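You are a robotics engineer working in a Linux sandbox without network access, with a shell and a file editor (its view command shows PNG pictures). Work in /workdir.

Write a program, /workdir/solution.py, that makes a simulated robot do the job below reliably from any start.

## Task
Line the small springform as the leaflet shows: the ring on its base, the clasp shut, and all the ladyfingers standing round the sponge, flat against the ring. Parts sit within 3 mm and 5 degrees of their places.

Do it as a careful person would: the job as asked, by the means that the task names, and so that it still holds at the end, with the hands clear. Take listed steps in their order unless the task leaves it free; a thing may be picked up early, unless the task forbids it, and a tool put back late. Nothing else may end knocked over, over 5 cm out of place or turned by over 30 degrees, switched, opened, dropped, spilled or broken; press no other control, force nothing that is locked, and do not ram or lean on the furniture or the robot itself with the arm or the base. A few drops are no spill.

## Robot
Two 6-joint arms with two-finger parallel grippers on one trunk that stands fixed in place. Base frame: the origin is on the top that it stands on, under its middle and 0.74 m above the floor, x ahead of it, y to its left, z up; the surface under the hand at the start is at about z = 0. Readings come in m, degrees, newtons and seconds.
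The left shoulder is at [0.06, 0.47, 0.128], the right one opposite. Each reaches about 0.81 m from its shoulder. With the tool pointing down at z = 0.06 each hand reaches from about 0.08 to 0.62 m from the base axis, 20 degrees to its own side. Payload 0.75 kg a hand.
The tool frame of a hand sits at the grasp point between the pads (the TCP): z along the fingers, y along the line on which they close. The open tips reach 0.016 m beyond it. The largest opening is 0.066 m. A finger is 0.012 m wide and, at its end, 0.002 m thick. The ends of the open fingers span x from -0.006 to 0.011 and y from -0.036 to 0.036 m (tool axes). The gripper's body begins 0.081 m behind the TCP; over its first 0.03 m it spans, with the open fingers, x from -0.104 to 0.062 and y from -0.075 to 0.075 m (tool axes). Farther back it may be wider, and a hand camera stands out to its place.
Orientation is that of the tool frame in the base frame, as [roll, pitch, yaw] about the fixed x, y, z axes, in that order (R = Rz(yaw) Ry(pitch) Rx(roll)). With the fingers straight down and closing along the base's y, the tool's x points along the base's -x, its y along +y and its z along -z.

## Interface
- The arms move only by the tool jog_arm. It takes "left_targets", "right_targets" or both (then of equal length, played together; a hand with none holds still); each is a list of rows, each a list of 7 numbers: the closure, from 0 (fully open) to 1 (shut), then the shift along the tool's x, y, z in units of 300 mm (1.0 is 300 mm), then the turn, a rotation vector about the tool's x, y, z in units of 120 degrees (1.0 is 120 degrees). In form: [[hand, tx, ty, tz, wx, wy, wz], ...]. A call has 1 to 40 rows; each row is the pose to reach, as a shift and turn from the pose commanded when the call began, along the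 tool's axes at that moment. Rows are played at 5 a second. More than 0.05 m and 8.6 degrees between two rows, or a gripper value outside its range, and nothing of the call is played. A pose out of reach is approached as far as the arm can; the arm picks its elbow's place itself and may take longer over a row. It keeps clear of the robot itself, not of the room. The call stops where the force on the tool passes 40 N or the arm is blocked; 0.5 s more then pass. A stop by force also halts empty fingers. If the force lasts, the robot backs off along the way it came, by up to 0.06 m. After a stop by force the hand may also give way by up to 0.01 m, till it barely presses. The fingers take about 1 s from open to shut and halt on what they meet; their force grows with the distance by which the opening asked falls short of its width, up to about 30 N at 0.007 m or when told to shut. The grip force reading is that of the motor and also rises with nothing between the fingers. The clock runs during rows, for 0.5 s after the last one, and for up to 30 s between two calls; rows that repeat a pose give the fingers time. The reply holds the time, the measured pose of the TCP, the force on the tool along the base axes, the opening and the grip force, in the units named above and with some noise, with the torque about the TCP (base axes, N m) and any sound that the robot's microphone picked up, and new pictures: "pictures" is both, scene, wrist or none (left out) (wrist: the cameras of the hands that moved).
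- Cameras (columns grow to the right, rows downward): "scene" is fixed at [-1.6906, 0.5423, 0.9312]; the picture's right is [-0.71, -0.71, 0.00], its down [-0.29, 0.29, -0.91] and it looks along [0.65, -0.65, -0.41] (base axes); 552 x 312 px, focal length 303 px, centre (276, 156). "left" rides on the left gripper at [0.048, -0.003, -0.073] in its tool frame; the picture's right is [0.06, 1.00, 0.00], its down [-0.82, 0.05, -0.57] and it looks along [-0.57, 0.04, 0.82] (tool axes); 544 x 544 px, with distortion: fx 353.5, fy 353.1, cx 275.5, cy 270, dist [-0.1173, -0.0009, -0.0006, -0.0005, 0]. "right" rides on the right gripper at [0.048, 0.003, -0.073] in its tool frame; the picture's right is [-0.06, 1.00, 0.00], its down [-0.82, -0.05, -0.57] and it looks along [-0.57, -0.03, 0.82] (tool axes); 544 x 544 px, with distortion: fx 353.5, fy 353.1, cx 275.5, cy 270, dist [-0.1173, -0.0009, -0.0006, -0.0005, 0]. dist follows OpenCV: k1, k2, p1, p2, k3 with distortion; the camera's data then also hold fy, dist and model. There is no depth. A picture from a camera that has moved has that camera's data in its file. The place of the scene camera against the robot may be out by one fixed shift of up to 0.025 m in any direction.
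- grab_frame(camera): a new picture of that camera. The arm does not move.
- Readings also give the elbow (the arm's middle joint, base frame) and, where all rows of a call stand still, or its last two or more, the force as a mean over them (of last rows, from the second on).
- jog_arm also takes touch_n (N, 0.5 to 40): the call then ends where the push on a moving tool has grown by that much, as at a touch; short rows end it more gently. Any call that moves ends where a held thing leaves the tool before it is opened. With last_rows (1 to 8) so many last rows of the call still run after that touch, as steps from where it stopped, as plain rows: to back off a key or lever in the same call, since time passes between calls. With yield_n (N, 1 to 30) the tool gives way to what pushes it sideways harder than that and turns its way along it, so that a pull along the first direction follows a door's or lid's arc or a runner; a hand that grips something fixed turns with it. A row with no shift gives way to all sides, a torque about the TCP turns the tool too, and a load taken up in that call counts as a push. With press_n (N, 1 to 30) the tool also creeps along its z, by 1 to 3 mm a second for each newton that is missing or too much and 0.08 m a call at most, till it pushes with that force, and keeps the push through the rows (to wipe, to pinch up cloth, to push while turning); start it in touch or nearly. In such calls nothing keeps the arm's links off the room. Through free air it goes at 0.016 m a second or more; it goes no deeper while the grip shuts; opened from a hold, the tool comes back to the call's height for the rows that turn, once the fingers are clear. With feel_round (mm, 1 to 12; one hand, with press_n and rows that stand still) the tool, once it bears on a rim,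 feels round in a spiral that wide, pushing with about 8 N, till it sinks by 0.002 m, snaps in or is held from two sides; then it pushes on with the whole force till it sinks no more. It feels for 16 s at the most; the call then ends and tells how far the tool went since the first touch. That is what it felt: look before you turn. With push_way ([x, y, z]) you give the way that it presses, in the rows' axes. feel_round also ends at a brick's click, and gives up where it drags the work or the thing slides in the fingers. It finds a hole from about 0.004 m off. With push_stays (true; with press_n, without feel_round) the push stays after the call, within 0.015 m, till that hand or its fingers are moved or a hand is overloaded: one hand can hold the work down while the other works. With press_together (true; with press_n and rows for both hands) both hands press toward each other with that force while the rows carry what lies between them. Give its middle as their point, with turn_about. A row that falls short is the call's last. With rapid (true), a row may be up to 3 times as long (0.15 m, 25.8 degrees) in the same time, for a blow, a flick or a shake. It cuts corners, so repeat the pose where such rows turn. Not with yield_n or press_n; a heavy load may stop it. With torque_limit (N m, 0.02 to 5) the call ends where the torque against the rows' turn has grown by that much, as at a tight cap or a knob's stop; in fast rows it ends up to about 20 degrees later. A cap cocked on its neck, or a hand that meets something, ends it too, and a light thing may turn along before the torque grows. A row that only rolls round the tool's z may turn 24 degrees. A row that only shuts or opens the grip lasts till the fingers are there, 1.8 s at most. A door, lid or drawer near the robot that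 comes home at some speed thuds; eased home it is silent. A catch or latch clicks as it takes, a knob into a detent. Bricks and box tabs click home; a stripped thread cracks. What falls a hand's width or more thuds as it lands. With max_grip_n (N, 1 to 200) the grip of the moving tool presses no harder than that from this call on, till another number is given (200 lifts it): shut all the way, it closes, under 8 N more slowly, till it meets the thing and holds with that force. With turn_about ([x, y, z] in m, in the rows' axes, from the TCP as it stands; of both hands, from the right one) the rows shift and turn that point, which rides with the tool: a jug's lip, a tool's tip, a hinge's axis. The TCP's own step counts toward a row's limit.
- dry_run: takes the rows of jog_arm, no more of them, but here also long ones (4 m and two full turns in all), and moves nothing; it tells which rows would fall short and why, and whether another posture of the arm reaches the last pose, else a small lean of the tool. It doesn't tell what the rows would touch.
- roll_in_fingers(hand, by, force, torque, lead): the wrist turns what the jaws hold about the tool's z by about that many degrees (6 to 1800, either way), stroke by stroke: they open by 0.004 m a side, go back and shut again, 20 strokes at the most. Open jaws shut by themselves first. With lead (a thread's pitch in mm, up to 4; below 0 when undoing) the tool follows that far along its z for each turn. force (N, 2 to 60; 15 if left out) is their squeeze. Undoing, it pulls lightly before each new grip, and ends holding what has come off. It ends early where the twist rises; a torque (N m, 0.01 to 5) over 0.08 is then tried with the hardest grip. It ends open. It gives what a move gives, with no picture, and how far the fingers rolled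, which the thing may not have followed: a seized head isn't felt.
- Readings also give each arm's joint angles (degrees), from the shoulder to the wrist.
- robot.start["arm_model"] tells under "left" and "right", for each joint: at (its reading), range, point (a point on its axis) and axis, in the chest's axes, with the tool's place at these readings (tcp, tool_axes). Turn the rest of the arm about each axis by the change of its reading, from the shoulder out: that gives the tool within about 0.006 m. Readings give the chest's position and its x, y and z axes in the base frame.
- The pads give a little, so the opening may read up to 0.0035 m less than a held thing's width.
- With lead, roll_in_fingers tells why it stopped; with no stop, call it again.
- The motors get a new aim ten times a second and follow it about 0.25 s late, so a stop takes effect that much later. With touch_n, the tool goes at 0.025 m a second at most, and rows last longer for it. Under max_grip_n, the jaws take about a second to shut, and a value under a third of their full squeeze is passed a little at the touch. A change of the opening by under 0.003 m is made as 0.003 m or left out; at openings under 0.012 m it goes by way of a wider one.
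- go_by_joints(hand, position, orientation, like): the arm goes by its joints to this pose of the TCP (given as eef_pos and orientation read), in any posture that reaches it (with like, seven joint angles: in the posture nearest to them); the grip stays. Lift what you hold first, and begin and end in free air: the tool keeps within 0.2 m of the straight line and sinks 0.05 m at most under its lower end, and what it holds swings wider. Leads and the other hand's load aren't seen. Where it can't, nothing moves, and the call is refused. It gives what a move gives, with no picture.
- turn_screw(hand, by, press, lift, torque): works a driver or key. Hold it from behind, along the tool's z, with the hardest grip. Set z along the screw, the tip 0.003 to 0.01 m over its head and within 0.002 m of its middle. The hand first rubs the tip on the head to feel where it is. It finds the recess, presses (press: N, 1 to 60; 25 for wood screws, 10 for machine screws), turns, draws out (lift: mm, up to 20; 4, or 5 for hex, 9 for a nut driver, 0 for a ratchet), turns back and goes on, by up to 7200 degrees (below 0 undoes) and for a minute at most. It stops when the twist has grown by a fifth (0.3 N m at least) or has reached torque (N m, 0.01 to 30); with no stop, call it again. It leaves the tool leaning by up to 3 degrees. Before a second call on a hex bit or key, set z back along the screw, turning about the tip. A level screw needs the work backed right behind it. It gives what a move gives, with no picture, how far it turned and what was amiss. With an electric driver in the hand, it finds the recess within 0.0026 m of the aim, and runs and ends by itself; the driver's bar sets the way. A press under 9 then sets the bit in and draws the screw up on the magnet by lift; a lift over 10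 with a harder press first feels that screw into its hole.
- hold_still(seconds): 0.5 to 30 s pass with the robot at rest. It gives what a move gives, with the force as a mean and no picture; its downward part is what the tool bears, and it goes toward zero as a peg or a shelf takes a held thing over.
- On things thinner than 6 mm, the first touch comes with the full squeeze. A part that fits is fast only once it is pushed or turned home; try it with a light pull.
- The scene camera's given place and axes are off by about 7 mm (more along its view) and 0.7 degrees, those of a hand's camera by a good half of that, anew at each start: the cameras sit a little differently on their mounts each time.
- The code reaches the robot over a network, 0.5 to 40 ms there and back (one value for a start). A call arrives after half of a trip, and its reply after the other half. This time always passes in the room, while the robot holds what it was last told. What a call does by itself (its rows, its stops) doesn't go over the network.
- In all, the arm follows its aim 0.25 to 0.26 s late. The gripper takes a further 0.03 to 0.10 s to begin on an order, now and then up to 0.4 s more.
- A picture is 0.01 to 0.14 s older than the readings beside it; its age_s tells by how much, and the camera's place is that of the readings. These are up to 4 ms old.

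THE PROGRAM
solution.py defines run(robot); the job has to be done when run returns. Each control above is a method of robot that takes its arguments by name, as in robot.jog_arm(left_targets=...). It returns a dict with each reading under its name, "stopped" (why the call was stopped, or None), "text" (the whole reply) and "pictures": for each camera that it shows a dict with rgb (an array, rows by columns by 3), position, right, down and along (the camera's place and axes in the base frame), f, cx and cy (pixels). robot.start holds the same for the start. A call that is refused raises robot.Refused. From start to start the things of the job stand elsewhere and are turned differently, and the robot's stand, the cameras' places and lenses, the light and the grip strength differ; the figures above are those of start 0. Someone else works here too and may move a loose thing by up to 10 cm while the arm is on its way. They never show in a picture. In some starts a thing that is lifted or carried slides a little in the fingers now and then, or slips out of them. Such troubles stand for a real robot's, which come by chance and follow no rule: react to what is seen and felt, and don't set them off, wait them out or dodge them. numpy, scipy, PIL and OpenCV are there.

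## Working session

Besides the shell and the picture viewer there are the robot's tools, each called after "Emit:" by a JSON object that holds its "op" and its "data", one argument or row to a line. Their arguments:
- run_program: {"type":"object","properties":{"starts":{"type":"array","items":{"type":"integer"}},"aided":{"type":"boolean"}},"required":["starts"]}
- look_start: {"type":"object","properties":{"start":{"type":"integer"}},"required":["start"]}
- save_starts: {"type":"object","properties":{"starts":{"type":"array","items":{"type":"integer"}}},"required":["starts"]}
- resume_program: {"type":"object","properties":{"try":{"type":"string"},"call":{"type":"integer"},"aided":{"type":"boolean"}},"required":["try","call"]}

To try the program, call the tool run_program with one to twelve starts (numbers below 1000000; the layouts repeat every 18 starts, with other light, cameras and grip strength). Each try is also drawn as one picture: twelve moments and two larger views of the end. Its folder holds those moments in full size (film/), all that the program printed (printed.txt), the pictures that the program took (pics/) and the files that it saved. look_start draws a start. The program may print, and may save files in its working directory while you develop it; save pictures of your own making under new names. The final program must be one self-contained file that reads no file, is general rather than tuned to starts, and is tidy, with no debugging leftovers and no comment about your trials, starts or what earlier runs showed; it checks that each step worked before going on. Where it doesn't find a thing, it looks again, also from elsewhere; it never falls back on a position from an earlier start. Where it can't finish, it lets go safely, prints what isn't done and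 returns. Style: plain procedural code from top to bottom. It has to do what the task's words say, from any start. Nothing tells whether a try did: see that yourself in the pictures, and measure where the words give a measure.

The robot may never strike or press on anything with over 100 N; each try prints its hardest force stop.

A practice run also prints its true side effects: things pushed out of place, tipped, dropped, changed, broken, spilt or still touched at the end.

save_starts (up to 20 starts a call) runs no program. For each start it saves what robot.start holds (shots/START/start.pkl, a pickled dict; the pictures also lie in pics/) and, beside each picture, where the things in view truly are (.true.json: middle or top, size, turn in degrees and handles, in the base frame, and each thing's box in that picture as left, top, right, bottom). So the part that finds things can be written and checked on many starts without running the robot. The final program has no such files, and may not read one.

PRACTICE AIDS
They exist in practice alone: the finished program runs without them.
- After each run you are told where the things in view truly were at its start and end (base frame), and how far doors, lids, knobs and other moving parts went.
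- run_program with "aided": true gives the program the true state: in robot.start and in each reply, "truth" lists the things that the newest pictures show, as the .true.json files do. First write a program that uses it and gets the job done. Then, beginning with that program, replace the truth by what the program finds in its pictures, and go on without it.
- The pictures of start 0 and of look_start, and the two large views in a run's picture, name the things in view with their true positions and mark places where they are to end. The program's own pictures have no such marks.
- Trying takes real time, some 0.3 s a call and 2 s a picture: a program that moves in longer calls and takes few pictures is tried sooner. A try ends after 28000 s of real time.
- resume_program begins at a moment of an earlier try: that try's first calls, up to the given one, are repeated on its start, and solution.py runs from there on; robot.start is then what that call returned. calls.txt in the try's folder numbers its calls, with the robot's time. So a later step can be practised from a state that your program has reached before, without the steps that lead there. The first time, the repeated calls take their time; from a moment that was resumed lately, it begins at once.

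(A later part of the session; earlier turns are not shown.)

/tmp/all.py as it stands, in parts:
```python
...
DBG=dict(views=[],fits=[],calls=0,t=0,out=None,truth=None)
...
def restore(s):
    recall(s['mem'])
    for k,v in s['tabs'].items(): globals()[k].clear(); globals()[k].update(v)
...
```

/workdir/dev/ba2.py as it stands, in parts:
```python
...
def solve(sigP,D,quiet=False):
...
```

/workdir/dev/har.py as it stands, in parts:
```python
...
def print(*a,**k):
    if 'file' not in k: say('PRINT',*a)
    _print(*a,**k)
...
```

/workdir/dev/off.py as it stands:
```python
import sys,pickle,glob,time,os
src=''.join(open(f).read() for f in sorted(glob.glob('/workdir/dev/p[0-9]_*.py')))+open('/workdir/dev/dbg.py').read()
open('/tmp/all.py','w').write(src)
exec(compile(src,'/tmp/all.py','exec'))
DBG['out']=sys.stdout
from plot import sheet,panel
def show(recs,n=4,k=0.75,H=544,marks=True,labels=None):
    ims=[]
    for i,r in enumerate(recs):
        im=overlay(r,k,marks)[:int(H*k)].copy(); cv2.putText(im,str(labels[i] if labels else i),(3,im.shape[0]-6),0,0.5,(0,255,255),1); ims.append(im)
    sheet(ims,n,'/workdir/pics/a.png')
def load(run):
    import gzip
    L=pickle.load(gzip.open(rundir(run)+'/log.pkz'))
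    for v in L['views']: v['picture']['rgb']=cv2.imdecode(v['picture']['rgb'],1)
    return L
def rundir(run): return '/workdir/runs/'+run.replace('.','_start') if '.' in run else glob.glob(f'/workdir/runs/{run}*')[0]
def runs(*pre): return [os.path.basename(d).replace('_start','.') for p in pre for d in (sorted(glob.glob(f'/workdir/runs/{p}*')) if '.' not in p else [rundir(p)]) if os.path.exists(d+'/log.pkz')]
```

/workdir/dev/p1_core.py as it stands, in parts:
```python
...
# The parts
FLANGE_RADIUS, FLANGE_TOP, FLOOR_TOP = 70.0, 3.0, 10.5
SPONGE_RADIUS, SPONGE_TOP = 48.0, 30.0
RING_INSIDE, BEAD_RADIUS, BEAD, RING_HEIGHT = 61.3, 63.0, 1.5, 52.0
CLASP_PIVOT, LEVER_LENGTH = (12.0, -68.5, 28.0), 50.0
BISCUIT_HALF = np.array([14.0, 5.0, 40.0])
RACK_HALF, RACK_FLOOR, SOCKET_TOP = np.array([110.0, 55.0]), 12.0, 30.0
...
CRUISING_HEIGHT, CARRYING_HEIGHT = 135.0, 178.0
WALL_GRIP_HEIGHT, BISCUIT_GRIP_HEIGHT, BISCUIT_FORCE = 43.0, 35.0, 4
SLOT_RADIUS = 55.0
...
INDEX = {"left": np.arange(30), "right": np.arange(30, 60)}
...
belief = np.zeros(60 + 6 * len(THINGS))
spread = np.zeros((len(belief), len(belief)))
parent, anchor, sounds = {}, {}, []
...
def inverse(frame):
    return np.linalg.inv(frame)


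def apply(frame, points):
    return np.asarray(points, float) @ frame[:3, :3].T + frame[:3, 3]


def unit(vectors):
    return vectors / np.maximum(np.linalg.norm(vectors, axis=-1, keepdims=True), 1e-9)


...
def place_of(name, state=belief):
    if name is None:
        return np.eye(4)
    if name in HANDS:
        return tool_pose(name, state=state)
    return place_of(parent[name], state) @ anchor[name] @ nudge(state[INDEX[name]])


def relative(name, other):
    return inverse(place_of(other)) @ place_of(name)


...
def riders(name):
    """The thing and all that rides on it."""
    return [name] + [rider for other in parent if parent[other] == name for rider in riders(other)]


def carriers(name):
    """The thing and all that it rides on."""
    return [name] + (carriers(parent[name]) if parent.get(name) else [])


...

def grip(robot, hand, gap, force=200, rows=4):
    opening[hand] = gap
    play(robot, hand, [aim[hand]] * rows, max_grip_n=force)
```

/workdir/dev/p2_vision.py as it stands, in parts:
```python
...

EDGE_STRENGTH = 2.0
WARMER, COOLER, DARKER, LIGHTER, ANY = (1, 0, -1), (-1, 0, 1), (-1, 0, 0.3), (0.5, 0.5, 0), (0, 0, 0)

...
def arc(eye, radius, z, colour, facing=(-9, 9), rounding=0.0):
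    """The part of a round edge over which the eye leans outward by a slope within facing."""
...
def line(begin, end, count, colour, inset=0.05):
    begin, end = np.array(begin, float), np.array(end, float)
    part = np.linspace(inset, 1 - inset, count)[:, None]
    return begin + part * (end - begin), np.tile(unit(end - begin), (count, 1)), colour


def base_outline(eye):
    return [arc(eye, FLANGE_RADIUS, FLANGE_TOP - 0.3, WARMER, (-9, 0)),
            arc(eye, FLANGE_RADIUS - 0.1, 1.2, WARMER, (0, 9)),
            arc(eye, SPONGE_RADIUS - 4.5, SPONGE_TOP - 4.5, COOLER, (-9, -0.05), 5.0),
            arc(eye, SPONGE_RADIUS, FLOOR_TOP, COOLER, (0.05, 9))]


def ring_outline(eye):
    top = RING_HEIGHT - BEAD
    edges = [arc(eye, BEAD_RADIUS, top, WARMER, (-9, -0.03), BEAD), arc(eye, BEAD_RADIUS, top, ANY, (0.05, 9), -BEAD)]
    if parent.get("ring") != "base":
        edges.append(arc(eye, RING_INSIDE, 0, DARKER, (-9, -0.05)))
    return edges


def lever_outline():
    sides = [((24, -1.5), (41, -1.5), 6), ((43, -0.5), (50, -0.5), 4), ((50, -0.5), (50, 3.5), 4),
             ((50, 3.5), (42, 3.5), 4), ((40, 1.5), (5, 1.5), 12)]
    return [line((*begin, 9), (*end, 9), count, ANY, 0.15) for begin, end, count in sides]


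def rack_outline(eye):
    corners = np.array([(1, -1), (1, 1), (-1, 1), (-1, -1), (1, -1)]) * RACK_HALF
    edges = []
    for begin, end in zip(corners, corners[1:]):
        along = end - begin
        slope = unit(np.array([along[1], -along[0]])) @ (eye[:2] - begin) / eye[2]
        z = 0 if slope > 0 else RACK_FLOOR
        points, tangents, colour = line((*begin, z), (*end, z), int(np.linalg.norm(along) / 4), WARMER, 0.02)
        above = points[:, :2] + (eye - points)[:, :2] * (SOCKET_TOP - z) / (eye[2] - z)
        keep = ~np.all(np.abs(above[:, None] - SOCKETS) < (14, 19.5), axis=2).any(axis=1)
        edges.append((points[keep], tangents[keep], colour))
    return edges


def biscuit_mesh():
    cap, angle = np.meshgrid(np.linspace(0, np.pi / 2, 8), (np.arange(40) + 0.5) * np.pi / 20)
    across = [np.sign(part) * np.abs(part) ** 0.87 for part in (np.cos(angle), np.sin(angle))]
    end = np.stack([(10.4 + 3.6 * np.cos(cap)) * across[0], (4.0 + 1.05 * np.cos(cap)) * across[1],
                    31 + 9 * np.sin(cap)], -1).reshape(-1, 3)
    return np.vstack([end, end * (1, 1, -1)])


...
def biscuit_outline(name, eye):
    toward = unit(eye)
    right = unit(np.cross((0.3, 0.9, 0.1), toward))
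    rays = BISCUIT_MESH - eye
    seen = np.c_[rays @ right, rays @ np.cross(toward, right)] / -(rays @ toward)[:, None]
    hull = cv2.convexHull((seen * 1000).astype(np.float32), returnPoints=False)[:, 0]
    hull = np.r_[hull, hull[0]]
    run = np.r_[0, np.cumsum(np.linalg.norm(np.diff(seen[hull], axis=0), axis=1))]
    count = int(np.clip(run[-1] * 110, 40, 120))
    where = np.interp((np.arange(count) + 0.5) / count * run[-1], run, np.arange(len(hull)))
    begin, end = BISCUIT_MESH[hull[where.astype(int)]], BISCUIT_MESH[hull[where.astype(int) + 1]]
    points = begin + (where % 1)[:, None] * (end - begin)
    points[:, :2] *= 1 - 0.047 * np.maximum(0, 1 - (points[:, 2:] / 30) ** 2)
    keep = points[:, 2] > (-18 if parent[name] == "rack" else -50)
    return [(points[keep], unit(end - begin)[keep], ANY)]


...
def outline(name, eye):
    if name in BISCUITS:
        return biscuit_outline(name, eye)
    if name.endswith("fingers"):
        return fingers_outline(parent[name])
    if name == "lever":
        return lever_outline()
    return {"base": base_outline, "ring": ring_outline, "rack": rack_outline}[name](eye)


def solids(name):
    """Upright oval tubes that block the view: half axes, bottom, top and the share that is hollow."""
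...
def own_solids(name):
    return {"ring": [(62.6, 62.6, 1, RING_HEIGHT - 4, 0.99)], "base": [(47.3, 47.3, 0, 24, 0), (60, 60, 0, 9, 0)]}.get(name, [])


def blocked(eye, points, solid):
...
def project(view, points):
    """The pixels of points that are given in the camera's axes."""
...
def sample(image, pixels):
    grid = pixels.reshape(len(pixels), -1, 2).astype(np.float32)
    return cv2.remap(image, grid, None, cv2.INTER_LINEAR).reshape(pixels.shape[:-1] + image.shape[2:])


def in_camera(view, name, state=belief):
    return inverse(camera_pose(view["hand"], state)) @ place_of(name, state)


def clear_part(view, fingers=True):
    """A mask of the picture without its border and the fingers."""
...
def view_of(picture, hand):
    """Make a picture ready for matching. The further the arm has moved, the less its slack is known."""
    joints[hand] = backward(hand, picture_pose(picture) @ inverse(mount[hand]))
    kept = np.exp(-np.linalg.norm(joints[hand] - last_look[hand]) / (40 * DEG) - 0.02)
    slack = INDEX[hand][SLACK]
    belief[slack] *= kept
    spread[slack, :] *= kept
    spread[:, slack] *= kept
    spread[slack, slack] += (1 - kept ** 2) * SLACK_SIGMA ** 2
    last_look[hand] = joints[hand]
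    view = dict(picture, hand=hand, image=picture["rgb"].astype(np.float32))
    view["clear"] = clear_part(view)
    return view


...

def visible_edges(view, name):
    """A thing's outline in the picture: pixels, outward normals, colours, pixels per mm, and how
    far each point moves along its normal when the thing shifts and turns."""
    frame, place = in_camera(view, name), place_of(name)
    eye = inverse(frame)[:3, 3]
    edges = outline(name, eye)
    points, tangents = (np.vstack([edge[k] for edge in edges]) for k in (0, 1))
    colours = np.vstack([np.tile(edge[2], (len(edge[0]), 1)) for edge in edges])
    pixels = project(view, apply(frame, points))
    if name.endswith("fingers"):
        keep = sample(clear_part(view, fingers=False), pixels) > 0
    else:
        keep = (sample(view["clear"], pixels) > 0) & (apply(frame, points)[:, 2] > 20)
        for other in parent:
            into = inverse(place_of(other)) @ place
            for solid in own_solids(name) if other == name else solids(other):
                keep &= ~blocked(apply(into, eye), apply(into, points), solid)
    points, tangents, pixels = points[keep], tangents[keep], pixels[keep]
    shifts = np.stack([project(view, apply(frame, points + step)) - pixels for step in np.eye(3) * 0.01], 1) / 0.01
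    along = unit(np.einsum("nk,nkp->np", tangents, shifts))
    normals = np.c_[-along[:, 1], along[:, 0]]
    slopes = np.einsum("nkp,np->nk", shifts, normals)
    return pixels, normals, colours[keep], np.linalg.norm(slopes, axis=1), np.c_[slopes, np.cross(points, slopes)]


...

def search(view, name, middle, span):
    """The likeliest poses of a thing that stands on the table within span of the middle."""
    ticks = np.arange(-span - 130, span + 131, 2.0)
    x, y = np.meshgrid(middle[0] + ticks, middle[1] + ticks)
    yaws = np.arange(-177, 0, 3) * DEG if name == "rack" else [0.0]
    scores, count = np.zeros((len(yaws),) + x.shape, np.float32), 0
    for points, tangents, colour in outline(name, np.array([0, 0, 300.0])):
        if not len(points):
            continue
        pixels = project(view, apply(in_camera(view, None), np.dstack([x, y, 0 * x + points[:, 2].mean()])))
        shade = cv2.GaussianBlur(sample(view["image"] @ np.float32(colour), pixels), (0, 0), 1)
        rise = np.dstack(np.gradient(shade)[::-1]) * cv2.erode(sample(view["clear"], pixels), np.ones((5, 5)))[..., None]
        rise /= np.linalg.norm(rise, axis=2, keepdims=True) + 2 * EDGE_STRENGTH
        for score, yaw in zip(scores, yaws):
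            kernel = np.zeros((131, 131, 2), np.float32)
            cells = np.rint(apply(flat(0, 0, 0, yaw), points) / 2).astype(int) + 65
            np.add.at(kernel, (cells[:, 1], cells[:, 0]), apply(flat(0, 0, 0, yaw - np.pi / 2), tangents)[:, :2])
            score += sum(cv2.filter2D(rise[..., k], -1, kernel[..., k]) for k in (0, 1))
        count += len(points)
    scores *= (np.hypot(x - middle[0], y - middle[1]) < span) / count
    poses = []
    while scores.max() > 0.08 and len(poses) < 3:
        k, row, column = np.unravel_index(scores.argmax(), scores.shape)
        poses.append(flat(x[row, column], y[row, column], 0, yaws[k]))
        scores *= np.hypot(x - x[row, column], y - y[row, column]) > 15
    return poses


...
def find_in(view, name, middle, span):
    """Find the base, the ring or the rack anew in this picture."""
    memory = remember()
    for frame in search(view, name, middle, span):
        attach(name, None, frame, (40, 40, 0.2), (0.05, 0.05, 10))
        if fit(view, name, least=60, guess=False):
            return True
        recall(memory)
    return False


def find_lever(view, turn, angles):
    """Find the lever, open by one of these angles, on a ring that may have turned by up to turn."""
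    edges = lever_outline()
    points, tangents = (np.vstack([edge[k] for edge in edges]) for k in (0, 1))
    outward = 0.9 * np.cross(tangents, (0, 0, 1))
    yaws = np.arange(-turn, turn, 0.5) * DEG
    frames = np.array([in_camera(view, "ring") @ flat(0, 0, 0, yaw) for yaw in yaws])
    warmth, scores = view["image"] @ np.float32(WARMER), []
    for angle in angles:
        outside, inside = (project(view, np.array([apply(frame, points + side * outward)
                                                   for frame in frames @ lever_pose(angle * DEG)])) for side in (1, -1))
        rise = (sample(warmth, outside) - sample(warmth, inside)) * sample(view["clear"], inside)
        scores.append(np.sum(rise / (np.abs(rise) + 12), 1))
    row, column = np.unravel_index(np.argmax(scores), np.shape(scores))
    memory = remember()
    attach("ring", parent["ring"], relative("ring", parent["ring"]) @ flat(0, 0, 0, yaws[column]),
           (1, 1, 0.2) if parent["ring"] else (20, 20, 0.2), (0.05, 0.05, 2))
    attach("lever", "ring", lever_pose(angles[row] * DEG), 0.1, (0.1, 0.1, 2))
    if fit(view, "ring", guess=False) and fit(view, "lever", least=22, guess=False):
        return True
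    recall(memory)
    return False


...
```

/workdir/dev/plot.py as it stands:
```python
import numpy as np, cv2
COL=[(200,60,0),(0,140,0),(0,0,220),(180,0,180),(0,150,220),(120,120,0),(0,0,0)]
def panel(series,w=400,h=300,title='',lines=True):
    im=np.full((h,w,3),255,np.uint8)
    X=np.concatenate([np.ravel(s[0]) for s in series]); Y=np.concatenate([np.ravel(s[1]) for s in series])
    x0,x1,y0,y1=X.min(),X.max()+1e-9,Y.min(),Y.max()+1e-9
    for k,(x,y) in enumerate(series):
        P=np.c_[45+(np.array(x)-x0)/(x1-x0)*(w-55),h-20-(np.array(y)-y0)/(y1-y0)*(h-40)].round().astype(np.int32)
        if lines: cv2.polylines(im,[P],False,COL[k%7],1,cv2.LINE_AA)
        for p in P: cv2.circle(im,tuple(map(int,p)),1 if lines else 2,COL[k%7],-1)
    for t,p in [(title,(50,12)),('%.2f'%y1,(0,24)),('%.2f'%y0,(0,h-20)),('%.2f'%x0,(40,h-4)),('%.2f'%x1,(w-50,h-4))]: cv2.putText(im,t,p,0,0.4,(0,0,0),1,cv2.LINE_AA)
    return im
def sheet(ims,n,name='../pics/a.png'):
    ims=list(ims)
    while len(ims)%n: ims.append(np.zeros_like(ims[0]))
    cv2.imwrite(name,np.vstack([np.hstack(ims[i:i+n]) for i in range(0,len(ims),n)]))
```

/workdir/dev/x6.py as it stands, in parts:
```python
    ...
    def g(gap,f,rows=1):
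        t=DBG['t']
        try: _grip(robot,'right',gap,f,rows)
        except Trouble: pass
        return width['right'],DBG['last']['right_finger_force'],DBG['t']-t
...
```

```bash
cd /workdir/dev; mkdir -p old; cp p?_*.py old/; python3 - <<'EOF'
import re
def sub(f,a,b,n=1):
    s=open(f).read(); assert s.count(a)>=1,(f,a); open(f,'w').write(s.replace(a,b) if n==0 else s.replace(a,b,n))
f='p1_core.py'
sub(f,"FLANGE_RADIUS, FLANGE_TOP, FLOOR_TOP = 70.0, 3.0, 10.5","FLANGE_RADIUS, FLANGE_TOP, FLOOR_TOP = 70.0, 3.0, 9.0")
sub(f,"RING_INSIDE, BEAD_RADIUS, BEAD, RING_HEIGHT = 61.3, 63.0, 1.5, 52.0\nCLASP_PIVOT, LEVER_LENGTH = (12.0, -68.5, 28.0), 50.0","RING_INSIDE, BEAD_RADIUS, BEAD, RING_HEIGHT = 61.3, 63.3, 1.3, 52.0\nCLASP_PIVOT = (12.0, -68.4, 28.0)")
sub(f,"WALL_GRIP_HEIGHT, BISCUIT_GRIP_HEIGHT, BISCUIT_FORCE = 43.0, 35.0, 4","WALL_GRIP_HEIGHT, BISCUIT_GRIP_HEIGHT, BISCUIT_FORCE = 43.0, 36.0, 8")
sub(f,"def grip(robot, hand, gap, force=200, rows=4):","def grip(robot, hand, gap, force=200, rows=2):")
f='p2_vision.py'
sub(f,"EDGE_STRENGTH = 2.0\n","")
sub(f,"""            arc(eye, FLANGE_RADIUS - 0.1, 1.2, WARMER, (0, 9)),
            arc(eye, SPONGE_RADIUS - 4.5, SPONGE_TOP - 4.5, COOLER, (-9, -0.05), 5.0),
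            arc(eye, SPONGE_RADIUS, FLOOR_TOP, COOLER, (0.05, 9))]""","""            arc(eye, FLANGE_RADIUS, 1.4, WARMER, (0, 9)),
            arc(eye, SPONGE_RADIUS - 6.2, SPONGE_TOP - 4.6, COOLER, (-9, -0.05), 6.5)]""")
sub(f,"""    if parent.get("ring") != "base":
        edges.append(arc(eye, RING_INSIDE, 0, DARKER, (-9, -0.05)))""","""    if parent.get("ring") != "base":
        edges += [arc(eye, RING_INSIDE, 0, DARKER, (-9, -0.05)), arc(eye, RING_INSIDE + 1.7, 0.5, LIGHTER, (0.1, 9))]""")
sub(f,"    top = RING_HEIGHT - BEAD\n","    top = RING_HEIGHT - 1.2\n")
sub(f,"""    sides = [((24, -1.5), (41, -1.5), 6), ((43, -0.5), (50, -0.5), 4), ((50, -0.5), (50, 3.5), 4),
             ((50, 3.5), (42, 3.5), 4), ((40, 1.5), (5, 1.5), 12)]""","""    sides = [((8, -1.4), (42, -1.4), 10), ((42.5, -0.2), (49.6, -0.2), 4), ((49.6, -0.2), (49.6, 3.7), 4),
             ((49.6, 3.7), (42, 3.7), 4), ((42, 1.4), (8, 1.4), 10)]""")
sub(f,"""    across = [np.sign(part) * np.abs(part) ** 0.87 for part in (np.cos(angle), np.sin(angle))]
    end = np.stack([(10.4 + 3.6 * np.cos(cap)) * across[0], (4.0 + 1.05 * np.cos(cap)) * across[1],
                    31 + 9 * np.sin(cap)], -1).reshape(-1, 3)""","""    across = [np.sign(part) * np.abs(part) ** 0.855 for part in (np.cos(angle), np.sin(angle))]
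    end = np.stack([(9.9 + 4.1 * np.cos(cap)) * across[0], (3.4 + 1.68 * np.cos(cap)) * across[1],
                    28.2 + 11.8 * np.sin(cap)], -1).reshape(-1, 3)""")
sub(f,"1 - 0.047 * np.maximum","1 - 0.057 * np.maximum")
sub(f,"""        edges.append((points[keep], tangents[keep], colour))
    return edges
""","""        edges.append((points[keep], tangents[keep], colour))
    return edges


def sockets_outline():
    corners = np.array([(7, -16), (7, 16), (-7, 16), (-7, -16), (7, -16)])
    return [line((*begin, SOCKET_TOP), (*end, SOCKET_TOP), 2, ANY, 0.3)
            for socket in SOCKETS for begin, end in zip(corners + socket, corners[1:] + socket)]
""")
sub(f,"""    return {"base": base_outline, "ring": ring_outline, "rack": rack_outline}[name](eye)""","""    if name == "rack":
        return rack_outline(eye) + sockets_outline()
    return base_outline(eye) if name == "base" else ring_outline(eye)""")
sub(f,"""    view["clear"] = clear_part(view)
    return view
""","""    warmth = cv2.blur(view["image"] @ np.float32(WARMER), (5, 1))
    view["grain"] = 0.74 * np.median(np.abs(warmth[2:] - warmth[:-2])) + 0.05
    view["clear"] = clear_part(view)
    return view
""")
s=open(f).read()
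a=s.index("def visible_edges"); b=s.index("def search(")
s=s[:a]+'''def visible_outline(view, name):
    """The points, tangents and colours of a thing's outline that nothing hides."""
    frame, place = in_camera(view, name), place_of(name)
    eye = inverse(frame)[:3, 3]
    edges = outline(name, eye)
    points, tangents = (np.vstack([edge[k] for edge in edges]) for k in (0, 1))
    colours = np.vstack([np.tile(edge[2], (len(edge[0]), 1)) for edge in edges])
    pixels = project(view, apply(frame, points))
    if name.endswith("fingers"):
        keep = sample(clear_part(view, fingers=False), pixels) > 0
    else:
        keep = (sample(view["clear"], pixels) > 0) & (apply(frame, points)[:, 2] > 20)
        for other in parent:
            into = inverse(place_of(other)) @ place
            for solid in own_solids(name) if other == name else solids(other):
                keep &= ~blocked(apply(into, eye), apply(into, points), solid)
    return points[keep], tangents[keep], colours[keep]


def visible_edges(view, name):
    """A thing's outline in the picture: pixels, outward normals, colours, pixels per mm, and how
    far each point moves along its normal when the thing shifts and turns."""
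    pieces = [visible_outline(view, name)]
    for rider in riders(name)[1:] if name == "rack" else ():
        into = relative(rider, name)
        points, tangents, colours = (part[::2] for part in visible_outline(view, rider))
        pieces.append((apply(into, points), tangents @ into[:3, :3].T, colours))
    points, tangents, colours = (np.vstack(part) for part in zip(*pieces))
    frame = in_camera(view, name)
    pixels = project(view, apply(frame, points))
    shifts = np.stack([project(view, apply(frame, points + step)) - pixels for step in np.eye(3) * 0.01], 1) / 0.01
    along = unit(np.einsum("nk,nkp->np", tangents, shifts))
    normals = np.c_[-along[:, 1], along[:, 0]]
    slopes = np.einsum("nkp,np->nk", shifts, normals)
    return pixels, normals, colours, np.linalg.norm(slopes, axis=1), np.c_[slopes, np.cross(points, slopes)]


def contrast(change):
    return np.hypot(0.65 * change.mean(-1), change @ WARMER)


def edge_profiles(view, pixels, normals, colours, reach):
    """Offsets along the normals, and how sharply the colour changes at each; over 1 is an edge."""
    offsets = np.arange(-reach - 1, reach + 1.1, 0.5)
    across = pixels[:, None] + offsets[:, None] * normals[:, None]
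    along = (normals[:, ::-1] * (1, -1))[:, None]
    shades = np.mean([sample(view["image"], (across + step * along).clip(0, len(view["image"]) - 1))
                      for step in (-2.4, -1.2, 0, 1.2, 2.4)], 0)
    change = (shades[:, 4:] - shades[:, :-4]) / 2
    strength = np.where(colours.any(1)[:, None], np.einsum("nsc,nc->ns", change, colours).clip(0), contrast(change))
    return offsets[2:-2], strength / (2.0 * view["grain"] + 0.008 * shades[:, 2:-2].mean(2))


def nearest_edges(view, pixels, normals, colours, reach):
    """How far off each point's edge lies, and whether it has one."""
    offsets, strength = edge_profiles(view, pixels, normals, colours, reach + 0.5)
    before, middle, after = strength[:, :-2], strength[:, 1:-1], strength[:, 2:]
    peaks = (middle >= before) & (middle > after) & (middle > 1)
    best = np.arange(len(pixels)), np.argmax(peaks * middle * np.exp(-(offsets[1:-1] / reach) ** 2), 1)
    fraction = (before - after)[best] / np.minimum((before - 2 * middle + after)[best], -1e-6)
    return offsets[1:-1][best[1]] + 0.25 * fraction.clip(-1, 1), peaks[best]


def best_guess(view, edges, doubt):
    """Of many poses within the doubt, the one whose outline lies on the most edges."""
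    pixels, normals, colours, _, slopes = edges
    sigma = np.sqrt(np.einsum("ni,ij,nj->n", slopes, doubt, slopes).max())
    if sigma < 2:
        return np.zeros(6)
    reach = int(min(3 * sigma + 2, 70))
    offsets, strength = edge_profiles(view, pixels, normals, colours, reach)
    root, dice, best = np.linalg.cholesky(doubt + 1e-12 * np.eye(6)), np.random.default_rng(0), np.zeros((1, 6))
    for scatter in (1.2, 0.5, 0.25, 0.12):
        blur = max(1.0, 0.4 * sigma * scatter)
        merit = cv2.GaussianBlur(strength ** 2 / (strength ** 2 + 4), (int(blur * 3) * 2 + 1, 1), blur)
        tries = np.resize(best, (1500, 6)) + scatter * dice.standard_normal((1500, 6))
        where = np.rint(2 * (tries @ root.T @ slopes.T + reach)).astype(int).clip(0, len(offsets) - 1)
        score = merit[np.arange(len(pixels)), where].mean(1) * np.exp(-0.01 * np.sum(tries ** 2, 1))
        best = tries[np.argsort(-score)[:20]]
    return root @ best[0]


def fit(view, name, share=0.6, least=12, within=40.0):
    """Match a thing's outline to the picture, seeking it within about so many mm. If that share of
    the outline lies on edges, update the belief and return the share, else return 0."""
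    edges = visible_edges(view, name)
    if len(edges[0]) < least:
        return 0
    before, back = belief.copy(), inverse(in_camera(view, name))
    effect = np.zeros((6, len(belief)))
    for part in {view["hand"], *carriers(name)}:
        for k in INDEX[part]:
            change = back @ in_camera(view, name, belief + 1e-5 * (np.arange(len(belief)) == k))
            effect[:, k] = change[[0, 1, 2, 2, 0, 1], [3, 3, 3, 1, 2, 0]] / 1e-5
    gain = spread @ effect.T
    doubt = effect @ gain + 1e-12 * np.eye(6)
    nearby = inverse(inverse(doubt) + np.diag([1, 1, 0, 0, 0, 100 ** 2]) / within ** 2)
    pull = np.linalg.solve(doubt, best_guess(view, edges, (nearby + nearby.T) / 2))
    for reach in (5, 3, 2, 2):
        belief[:] = before + gain @ pull
        pixels, normals, colours, scale, slopes = visible_edges(view, name)
        if len(pixels) < least:
            belief[:] = before
            return 0
        offsets, found = nearest_edges(view, pixels, normals, colours, reach + int(np.median(scale) / 2))
        offsets += slopes @ doubt @ pull
        noise = np.hypot(0.6, 0.3 * scale)
        for tolerance in (reach, reach / 2, reach / 3):
            miss = (offsets - slopes @ doubt @ pull) / noise
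            weights = found / noise ** 2 / (1 + (miss / tolerance) ** 2) / max(1, found.sum() / 100)
            information = slopes.T * weights @ slopes
            blend = inverse(np.eye(6) + information @ doubt)
            pull = blend @ (slopes.T * weights) @ offsets
    on_edges = np.mean(found & (np.abs(miss) < 1.3))
    if on_edges < share or pull @ doubt @ pull > 45:
        belief[:] = before
        return 0
    belief[:] = before + gain @ pull
    spread[:] -= gain @ blend @ information @ gain.T
    spread[:] = (spread + spread.T) / 2
    return on_edges


'''+s[b:]
s=s.replace("+ 2 * EDGE_STRENGTH","+ 4").replace("least=60, guess=False","least=60, within=3").replace('fit(view, "ring", guess=False) and fit(view, "lever", least=22, guess=False)','fit(view, "ring", within=0.2) and fit(view, "lever", least=24, within=0.2)')
open(f,'w').write(s)
EOF
cat >> off.py <<'EOF'
def mkview(r):
    view=dict(r['picture'],hand=r['hand'],image=r['picture']['rgb'].astype(np.float32)); view['clear']=clear_part(view)
    warmth = cv2.blur(view["image"] @ np.float32(WARMER), (5, 1)); view["grain"] = 0.74 * np.median(np.abs(warmth[2:] - warmth[:-2])) + 0.05
    DBG['views'].append(dict(r,fits=[])); return view
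def after(L,r): return [c for c in L['calls'] if c['no']==r['call']+1][0]['snap']
def quiet(): DBG['out']=open('/dev/null','w')
EOF
cat > re1.py <<'EOF'
exec(open('off.py').read()); quiet()
for run in runs(*sys.argv[2:]):
    L=load(run); out=[]
    for i,r in enumerate(L['views']):
        if not r['fits'] or r['fits'][0]['name'] not in sys.argv[1].split(','): continue
        restore(r['snap']); v=mkview(r); seen=set()
        for f in r['fits']:
            if f['name'] in seen or f['name'] not in sys.argv[1].split(','): continue
            seen.add(f['name']); ok=fit(v,f['name'],within=3 if 'guess' in f['args'][1] else 40); g=DBG['views'][-1]['fits'][-1]
            if 'good' in f and 'good' in g: out.append('%d%s %.0f%s>%.0f%s'%(i,f['name'][0],100*f['good'].mean(),'' if f['ok'] else '!',100*g['good'].mean(),'' if ok else '!'))
    print(run,'grain %.2f'%v['grain'],*out,sep=', ')
EOF
python3 re1.py base,ring 012 013
```

```text
012.0, grain 0.49, 2b 89>86, 3r 88>89, 4r 85>89, 5r 62>74, 6r 61>74, 7r 54!>64, 8r 88>87, 9r 89>90, 10r 57!>68, 11r 91>89, 12r 87>88, 13r 59!>68
012.1, grain 0.35, 2b 97>92, 3r 95>84, 4r 88>86, 5r 57!>64, 6r 88>89, 7r 88>88, 8r 52!>62, 9r 88>89, 10r 88>87, 11r 58!>71
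012.10, grain 0.64, 2b 69>56!, 3r 94>92, 4r 90>80, 5r 96>79, 6r 94>93, 7r 94>97, 8r 88>89, 9r 83>81, 10r 97>88, 11r 94>94, 11b 84>84, 12r 97>100, 12b 79>75, 13r 97>97, 13b 82>74, 14r 96>100, 14b 78>76, 15r 92>92, 16r 80>100, 17b 80>99, 17r 93>86, 18b 91>94, 18r 88>87, 19b 92>96, 19r 85>83, 20b 76>97, 20r 91>81, 21b 71>92, 21r 85>82, 22b 69>90, 22r 60>34!, 23b 76>95, 23r 96>96, 24b 80>99, 24r 94>92, 25b 80>96, 25r 52!>66, 28b 92>98, 28r 88>87, 29b 74>96, 29r 95>76, 30b 69>95, 30r 97>76, 31b 62>85, 31r 83>89, 32b 19!>22!, 32r 39!>41!, 33b 80!>55!
012.2, grain 0.64, 2b 91>89, 3r 89>88, 4r 90>90, 5r 90>91, 6r 87>88, 7r 80>82, 8r 87>82, 9r 80>86, 9b 80>73, 10r 76>81, 10b 79>73, 11r 77>82, 11b 79>68, 12r 100>100, 12b 78>83, 13r 100>100, 14r 100>100, 15b 93>100, 15r 79>88, 16b 98>98, 16r 88>85, 17b 97>98, 17r 84>100, 18b 96>98, 18r 87>86, 19b 88>97, 19r 72>82, 20b 83>94, 20r 76>93, 21b 88>87, 21r 95>97, 22b 91>100, 22r 90>71, 23b 91>100, 23r 88>88, 24b 21!>19!, 24r 43!>43!, 25b 96>98, 25r 99!>82!, 26b 87>89, 26r 94>90, 27b 87>96, 27r 93>91, 28b 95>98, 28r 30!>49!, 31b 94>98, 31r 84>89, 32b 91>91, 32r 87>86, 33b 87>95, 34b 75>95, 34r 100>87, 35b 67>88, 35r 93>91, 36b 93>100, 36r 97>99, 37b 99>100, 37r 98>100, 38b 98>100, 38r 97>100
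012.3, grain 0.49, 2b 88>75, 3r 87>81, 4r 91>90, 5r 89>91, 6r 79>85, 7r 67>73, 8r 75>82, 9r 75>77, 9b 82>78, 10r 79>87, 10b 79>76, 11r 78>83, 11b 81>71, 12r 88>89, 12b 86>87, 13r 94>89, 14r 94>82, 15b 91>100, 15r 97>94, 16b 96>97, 16r 100>82, 17b 95>98, 17r 81>83, 18b 81>92, 18r 92>87, 19b 90>94, 19r 92>78, 20b 96>93, 20r 49!>42!, 21b 98>98, 21r 84>87, 22b 96>97, 22r 87>84, 23b 94>91, 23r 97>80, 24b 84>86, 24r 100>59!, 25b 97>100, 25r 97>100, 26b 93>99, 26r 90>85, 27b 88>100, 27r 91>89, 28b 93>98, 28r 87>87
012.5, grain 0.79, 2b 93>91, 3r 85>85, 4r 90>85, 5r 78>78, 6r 98>100, 7r 96>100, 8r 95>91, 9r 100>100, 10r 100>100, 10b 83>77, 11r 100>100, 11b 78>73, 12r 100>100, 12b 94>100, 13r 100>100, 13b 53!>100, 14b 100>98, 15r 87>93, 16r 93>94, 16b 81>76, 17r 100>94, 17b 77>71, 18r 94>94, 18b 74>66, 19r 100>100, 19b 45!>100, 20b 100>89, 21r 75>81, 22r 94>94, 22b 82>77, 23r 94>94, 23b 79>70, 24r 94>94, 24b 84>69, 25r 100>100, 25b 43!>100, 26b 100>95
013.2, grain 0.64, 0b 94>100, 0r 100>99, 7b 94>94, 7r 96>96, 14b 97>96, 14r 91>94, 21b 95>96, 21r 94>76, 22b 96>100, 22r 99>100
```

```bash
cd /workdir; ls; ls dev runs; wc -l dev/*.py; cat dev/p1_core.py
```

```text
dev
pics
runs
shots
solution.py
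start0
tab.py
dev:
ba1.pkl
ba1.py
ba2.py
ba3.py
ba4.py
crop.py
dbg.py
e1.py
e2.py
e3.py
e4.py
fing.pkl
fitb.py
fitc.py
fitc2.py
fitf.py
fitk.py
fitl.py
fitr.py
fitr2.py
geo.py
har.py
lib0.py
lib1.py
mk.py
off.py
old
p1_core.py
p2_vision.py
p3_find.py
p4_pan.py
p5_line.py
plot.py
re1.py
show.py
sm.py
sv.py
t1.py
t2.py
t3.py
t4.py
t5.py
t6.py
v1.py
v2.py
v3.py
v4.py
v5.py
x1.py
x2.py
x3.py
x4.py
x5.py
x6.py

runs:
002_start1
003_start0
004_start0
004_start4
005_start0
006_start0
007_start4
008_start4
009_start4
010_start4
011_start4
012_start0
012_start1
012_start10
012_start2
012_start3
012_start5
013_start2
014_start2
015_start2
016_start2
017_start2
018_start2
019_start2
020_start2
020_start4
020_start6
020_start7
020_start8
020_start9
    37 dev/ba1.py
    34 dev/ba2.py
    42 dev/ba3.py
    28 dev/ba4.py
    13 dev/crop.py
    49 dev/dbg.py
    24 dev/e1.py
    24 dev/e2.py
    21 dev/e3.py
    29 dev/e4.py
    15 dev/fitb.py
    96 dev/fitc.py
    12 dev/fitc2.py
    59 dev/fitf.py
    29 dev/fitk.py
    31 dev/fitl.py
    18 dev/fitr.py
    11 dev/fitr2.py
    23 dev/geo.py
    50 dev/har.py
    32 dev/lib0.py
    58 dev/lib1.py
    12 dev/mk.py
    24 dev/off.py
   309 dev/p1_core.py
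   405 dev/p2_vision.py
   103 dev/p3_find.py
   195 dev/p4_pan.py
    87 dev/p5_line.py
    16 dev/plot.py
    11 dev/re1.py
     9 dev/show.py
    12 dev/sm.py
     7 dev/sv.py
    24 dev/t1.py
     5 dev/t2.py
    16 dev/t3.py
    17 dev/t4.py
     8 dev/t5.py
    13 dev/t6.py
    13 dev/v1.py
    16 dev/v2.py
    11 dev/v3.py
    12 dev/v4.py
    15 dev/v5.py
    24 dev/x1.py
    20 dev/x2.py
    18 dev/x3.py
    13 dev/x4.py
     8 dev/x5.py
    25 dev/x6.py
  2183 total
"""Line a small springform: ring on the base, clasp shut, twelve ladyfingers round the sponge.

The left hand sets the ring on the base, shuts the clasp and brings the pan within reach of the
right hand, which stands the ladyfingers in it. The arms' readings are off by some degrees, so
every picture is matched against outlines of the parts, and one Kalman filter keeps track of the
arms' errors and of where the parts are.

Lengths are in mm, angles in radians, and poses are 4 x 4 matrices.
"""
import cv2
import numpy as np
from scipy.spatial.transform import Rotation

DEG = np.pi / 180
HANDS = ("left", "right")
SIDE = {"left": -1, "right": 1}

# The arms
UPPER_ARM, ELBOW_OFFSET, FOREARM, HAND_LENGTH = 300.0, 59.5, 300.0, 199.8
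MAX_STRETCH = 598.0
JOINT_LOW = np.array([-171, -100, 5, -171, -101, -171]) * DEG
JOINT_HIGH = np.array([171, 68, 174, 171, 123, 171]) * DEG
JOINT_FRICTION = np.array([0.24, 0.60, 0.40, 0.18, 0.15, 0.28]) * DEG
JOINT_SAG = np.array([0, 0.3, 0.7, 0, 0.1, 0]) * DEG
FULL_OPENING = 66.0
FINGERTIP, PAD_MIDDLE = 15.0, 4.0

# The parts
FLANGE_RADIUS, FLANGE_TOP, FLOOR_TOP = 70.0, 3.0, 9.0
SPONGE_RADIUS, SPONGE_TOP = 48.0, 30.0
RING_INSIDE, BEAD_RADIUS, BEAD, RING_HEIGHT = 61.3, 63.3, 1.3, 52.0
CLASP_PIVOT = (12.0, -68.4, 28.0)
BISCUIT_HALF = np.array([14.0, 5.0, 40.0])
RACK_HALF, RACK_FLOOR, SOCKET_TOP = np.array([110.0, 55.0]), 12.0, 30.0
SOCKETS = [(x, y) for y in (-28.0, 28.0) for x in (-90.0, -54.0, -18.0, 18.0, 54.0, 90.0)]
BISCUITS = ["ladyfinger %d" % (k + 1) for k in range(len(SOCKETS))]
THINGS = ["base", "ring", "lever", "rack", "left fingers", "right fingers"] + BISCUITS

# How the job is done
CRUISING_HEIGHT, CARRYING_HEIGHT = 135.0, 178.0
WALL_GRIP_HEIGHT, BISCUIT_GRIP_HEIGHT, BISCUIT_FORCE = 43.0, 36.0, 8
SLOT_RADIUS = 55.0
PAN_REACH, POST_CLEARANCE = 470.0, 155.0
ANY_ANGLE, NEARLY_SHUT = np.arange(0, 91, 2), np.arange(0, 9, 2)
SEARCH_PLACES = {"base": [(300, 70), (300, 270), (220, -20), (300, 450)],
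                 "ring": [(310, 310), (300, 120), (320, 480), (200, 200)],
                 "rack": [(330, -240), (280, -80), (320, -420)]}

# An arm's errors: joint offsets, bending, its stand, the camera's mount and what is left over
OFFSETS, BENDING, STAND, MOUNT, SLACK = (slice(k, k + 6) for k in range(0, 30, 6))
SLACK_SIGMA = np.array([0.5] * 3 + [0.15 * DEG] * 3)
ARM_SIGMA = np.r_[np.array([1.5, 1.5, 1.5, 2.5, 2.5, 2.5]) * DEG, [0.7 * DEG] * 6,
                  [2.0] * 3, [0.3 * DEG] * 3, [5.0] * 3, [0.4 * DEG] * 3, SLACK_SIGMA]
INDEX = {"left": np.arange(30), "right": np.arange(30, 60)}
INDEX.update({name: 60 + 6 * k + np.arange(6) for k, name in enumerate(THINGS)})

# What the program knows while it runs
belief = np.zeros(60 + 6 * len(THINGS))
spread = np.zeros((len(belief), len(belief)))
parent, anchor, sounds = {}, {}, []
joints, width, opening, aim, sag, mount, last_look = {}, {}, {}, {}, {}, {}, {}


class Trouble(Exception):
    """A step did not work."""


# ---------------------------------------------------------------- poses and kinematics

def pose(shift=(0, 0, 0), turn=(0, 0, 0)):
    frame = np.eye(4)
    frame[:3, :3] = cv2.Rodrigues(np.array(turn, float))[0]
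    frame[:3, 3] = shift
    return frame


def nudge(six):
    return pose(six[:3], six[3:])


def twist(frame):
    return np.r_[frame[:3, 3], Rotation.from_matrix(frame[:3, :3]).as_rotvec()]


def inverse(frame):
    return np.linalg.inv(frame)


def apply(frame, points):
    return np.asarray(points, float) @ frame[:3, :3].T + frame[:3, 3]


def unit(vectors):
    return vectors / np.maximum(np.linalg.norm(vectors, axis=-1, keepdims=True), 1e-9)


def wrap(angle):
    return (angle + np.pi) % (2 * np.pi) - np.pi


def bearing(vector):
    return np.arctan2(vector[1], vector[0])


def heading(frame):
    return bearing(frame[:2, 0])


def lean(frame):
    return np.arccos(np.clip(frame[2, 2], -1, 1))


def flat(x, y, z=0.0, yaw=0.0):
    return pose((x, y, z), (0, 0, yaw))


def raised(frame, height):
    return flat(0, 0, height) @ frame


def pointing_down(x, y, z, yaw, pitch=0.0):
    return flat(x, y, z, yaw) @ pose(turn=(0, np.pi + pitch, 0))


def shoulder(hand):
    return np.array([60.0, -470.0 * SIDE[hand], 128.0])


def forward(hand, q):
    return (pose(shoulder(hand), (0, 0, q[0])) @ pose(turn=(0, q[1], 0))
            @ pose((ELBOW_OFFSET, 0, UPPER_ARM), (0, q[2], 0)) @ pose((0, 0, FOREARM), (0, 0, q[3]))
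            @ pose(turn=(0, q[4], 0)) @ pose((0, 0, HAND_LENGTH), (0, 0, q[5])))


def wrist_of(hand, frame):
    return frame[:3, 3] - HAND_LENGTH * frame[:3, 2] - shoulder(hand)


def backward(hand, frame):
    wrist = wrist_of(hand, frame)
    upper, kink = np.hypot(ELBOW_OFFSET, UPPER_ARM), np.arctan2(ELBOW_OFFSET, UPPER_ARM)
    bend = np.arccos(np.clip((wrist @ wrist - upper ** 2 - FOREARM ** 2) / (2 * upper * FOREARM), -1, 1))
    swing = bearing(wrist)
    lift = (np.arctan2(np.hypot(*wrist[:2]), wrist[2]) - kink
            - np.arctan2(FOREARM * np.sin(bend), upper + FOREARM * np.cos(bend)))
    rest = pose(turn=(0, -lift - bend - kink, 0)) @ pose(turn=(0, 0, -swing)) @ frame
    return np.array([swing, lift, bend + kink, bearing(rest[:2, 2]), lean(rest),
                     np.arctan2(rest[2, 1], -rest[2, 0])])


def tool_pose(hand, q=None, state=belief):
    """Where the tool truly is at these joint readings."""
    q = joints[hand] if q is None else q
    errors = state[INDEX[hand]]
    give, slope = errors[BENDING], np.sin(q[1] + q[2])
    bent = [0, give[0] * (np.sin(q[1] + 0.2) + slope - 1), give[1] * (slope - 1),
            give[2] * np.sin(q[3]) + 0.3 * give[3] * np.sin(q[5]),
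            give[4] * np.sin(q[1] + q[2] + q[4]) + 0.3 * give[5] * np.cos(q[5]), 0]
    return nudge(errors[STAND]) @ forward(hand, q + errors[OFFSETS] + bent) @ nudge(errors[SLACK])


def camera_pose(hand, state=belief):
    return tool_pose(hand, state=state) @ mount[hand] @ nudge(state[INDEX[hand]][MOUNT])


def reading_for(hand, goal):
    """The tool pose that is read when the tool is truly at the goal."""
    reading = goal
    for _ in range(5):
        q = backward(hand, reading)
        reading = goal @ inverse(tool_pose(hand, q)) @ forward(hand, q)
    return reading


def in_reach(hand, goal, margin=0.0):
    reading = reading_for(hand, goal)
    q = backward(hand, reading)
    return bool(np.linalg.norm(wrist_of(hand, reading)) < MAX_STRETCH - margin
                and np.all(q > JOINT_LOW + margin * DEG / 2) and np.all(q < JOINT_HIGH - margin * DEG / 2))


# ---------------------------------------------------------------- where things are

def place_of(name, state=belief):
    if name is None:
        return np.eye(4)
    if name in HANDS:
        return tool_pose(name, state=state)
    return place_of(parent[name], state) @ anchor[name] @ nudge(state[INDEX[name]])


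def relative(name, other):
    return inverse(place_of(other)) @ place_of(name)


def loosen(name, mm, degrees):
    """Allow that a thing has moved by about this much along and about its own axes."""
    sigma = np.r_[np.broadcast_to(mm, 3), np.broadcast_to(degrees, 3) * DEG]
    spread[INDEX[name], INDEX[name]] += sigma ** 2


def attach(name, holder, frame, mm, degrees):
    """From now on the thing is taken to ride on the holder (None: the table) at this pose."""
    parent[name], anchor[name] = holder, frame
    belief[INDEX[name]] = 0
    spread[INDEX[name], :] = 0
    spread[:, INDEX[name]] = 0
    loosen(name, mm, degrees)


def riders(name):
    """The thing and all that rides on it."""
    return [name] + [rider for other in parent if parent[other] == name for rider in riders(other)]


def carriers(name):
    """The thing and all that it rides on."""
    return [name] + (carriers(parent[name]) if parent.get(name) else [])


def remember():
    return belief.copy(), spread.copy(), dict(parent), dict(anchor)


def recall(memory):
    belief[:], spread[:] = memory[:2]
    for table, kept in zip((parent, anchor), memory[2:]):
        table.clear()
        table.update(kept)


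# ---------------------------------------------------------------- moving

def take_readings(reply):
    for hand in HANDS:
        turn = Rotation.from_euler("xyz", reply[hand + "_orientation"], degrees=True).as_rotvec()
        joints[hand] = backward(hand, pose(np.array(reply[hand + "_eef_pos"]) * 1000, turn))
        width[hand] = reply[hand + "_width"] * 1000
    sounds.extend(line for line in reply["text"].splitlines() if line.startswith("heard"))


def play(robot, hand, path, **options):
    """Play commanded tool poses, five a second. A stop on the way raises Trouble."""
    while path:
        steps = []
        for frame in path[:40]:
            step = twist(inverse(aim[hand]) @ frame)
            if np.linalg.norm(step[3:]) > 160 * DEG:
                break
            steps.append(step)
        closure = 1 - opening[hand] / FULL_OPENING
        rows = [np.r_[closure, step[:3] / 300, step[3:] / (120 * DEG)].tolist() for step in steps]
        reply = robot.jog_arm(**{hand + "_targets": rows}, **options)
        aim[hand], path = path[len(rows) - 1], path[len(rows):]
        take_readings(reply)
        if reply["stopped"] or "out of reach" in reply["text"]:
            aim[hand] = forward(hand, joints[hand] - sag[hand])
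            raise Trouble("the %s arm was stopped: %s" % (hand, reply["stopped"] or "out of reach"))


def path_to(hand, command, stride):
    """Commanded poses on a straight line to these joint angles; the wrist turns as its joints allow."""
    begin, end = backward(hand, aim[hand]), forward(hand, command)[:3, 3]
    fine = [forward(hand, begin + part * (command - begin)) for part in np.linspace(0, 1, 9)]
    turn = 8 * max(np.linalg.norm(twist(inverse(a) @ b)[3:]) for a, b in zip(fine, fine[1:]))
    count = int(max(np.linalg.norm(end - aim[hand][:3, 3]) / stride, turn / (7.5 * DEG))) + 1
    path = []
    for part in np.arange(1, count + 1) / count:
        frame = forward(hand, begin + part * (command - begin))
        frame[:3, 3] = (1 - part) * aim[hand][:3, 3] + part * end
        path.append(frame)
    return path


def joint_moves(hand, goal, tip):
    """Joint changes toward the goal. Joints that need to turn too little to come unstuck stay,
    and the others make up for them at the tip, a point in the tool's frame."""
    q = joints[hand]
    target = backward(hand, reading_for(hand, goal))
    if np.abs(target - q).max() > 10 * DEG:
        return target - q
    there = inverse(tool_pose(hand, target) @ pose(tip))
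    effect = np.array([twist(there @ tool_pose(hand, target + step) @ pose(tip)) for step in np.eye(6) * 1e-5]).T
    effect *= np.array([1, 1, 1, 30, 30, 30])[:, None] / 1e-5
    moves, free = target - q, np.ones(6, bool)
    for least in ([0, 0, 0, 0.6, 0, 0.9], [0.025, 0.03, 0.03, 0, 0.03, 0]):
        free &= np.abs(moves) > np.array(least) * DEG
        moves = np.zeros(6)
        moves[free] = np.linalg.lstsq(effect[:, free], effect @ (target - q), rcond=None)[0]
    return moves


def move(robot, hand, goal, stride=25.0, tip=(0, 0, FINGERTIP), rest=1):
    """Go straight to a true tool pose, aiming past it by the joints' friction and sag."""
    if not in_reach(hand, goal):
        raise Trouble("the %s hand cannot reach %s" % (hand, np.round(goal[:3, 3])))
    moves = joint_moves(hand, goal, tip)
    target = joints[hand] + moves
    command = np.where(moves != 0, target - sag[hand] + JOINT_FRICTION * np.sign(moves), backward(hand, aim[hand]))
    path = path_to(hand, command, stride)
    play(robot, hand, path + path[-1:] * rest)
    sag[hand] = sag[hand] + 0.6 * np.clip(joints[hand] - target, -DEG, DEG) * (moves != 0)


def grip(robot, hand, gap, force=200, rows=2):
    opening[hand] = gap
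    play(robot, hand, [aim[hand]] * rows, max_grip_n=force)
```

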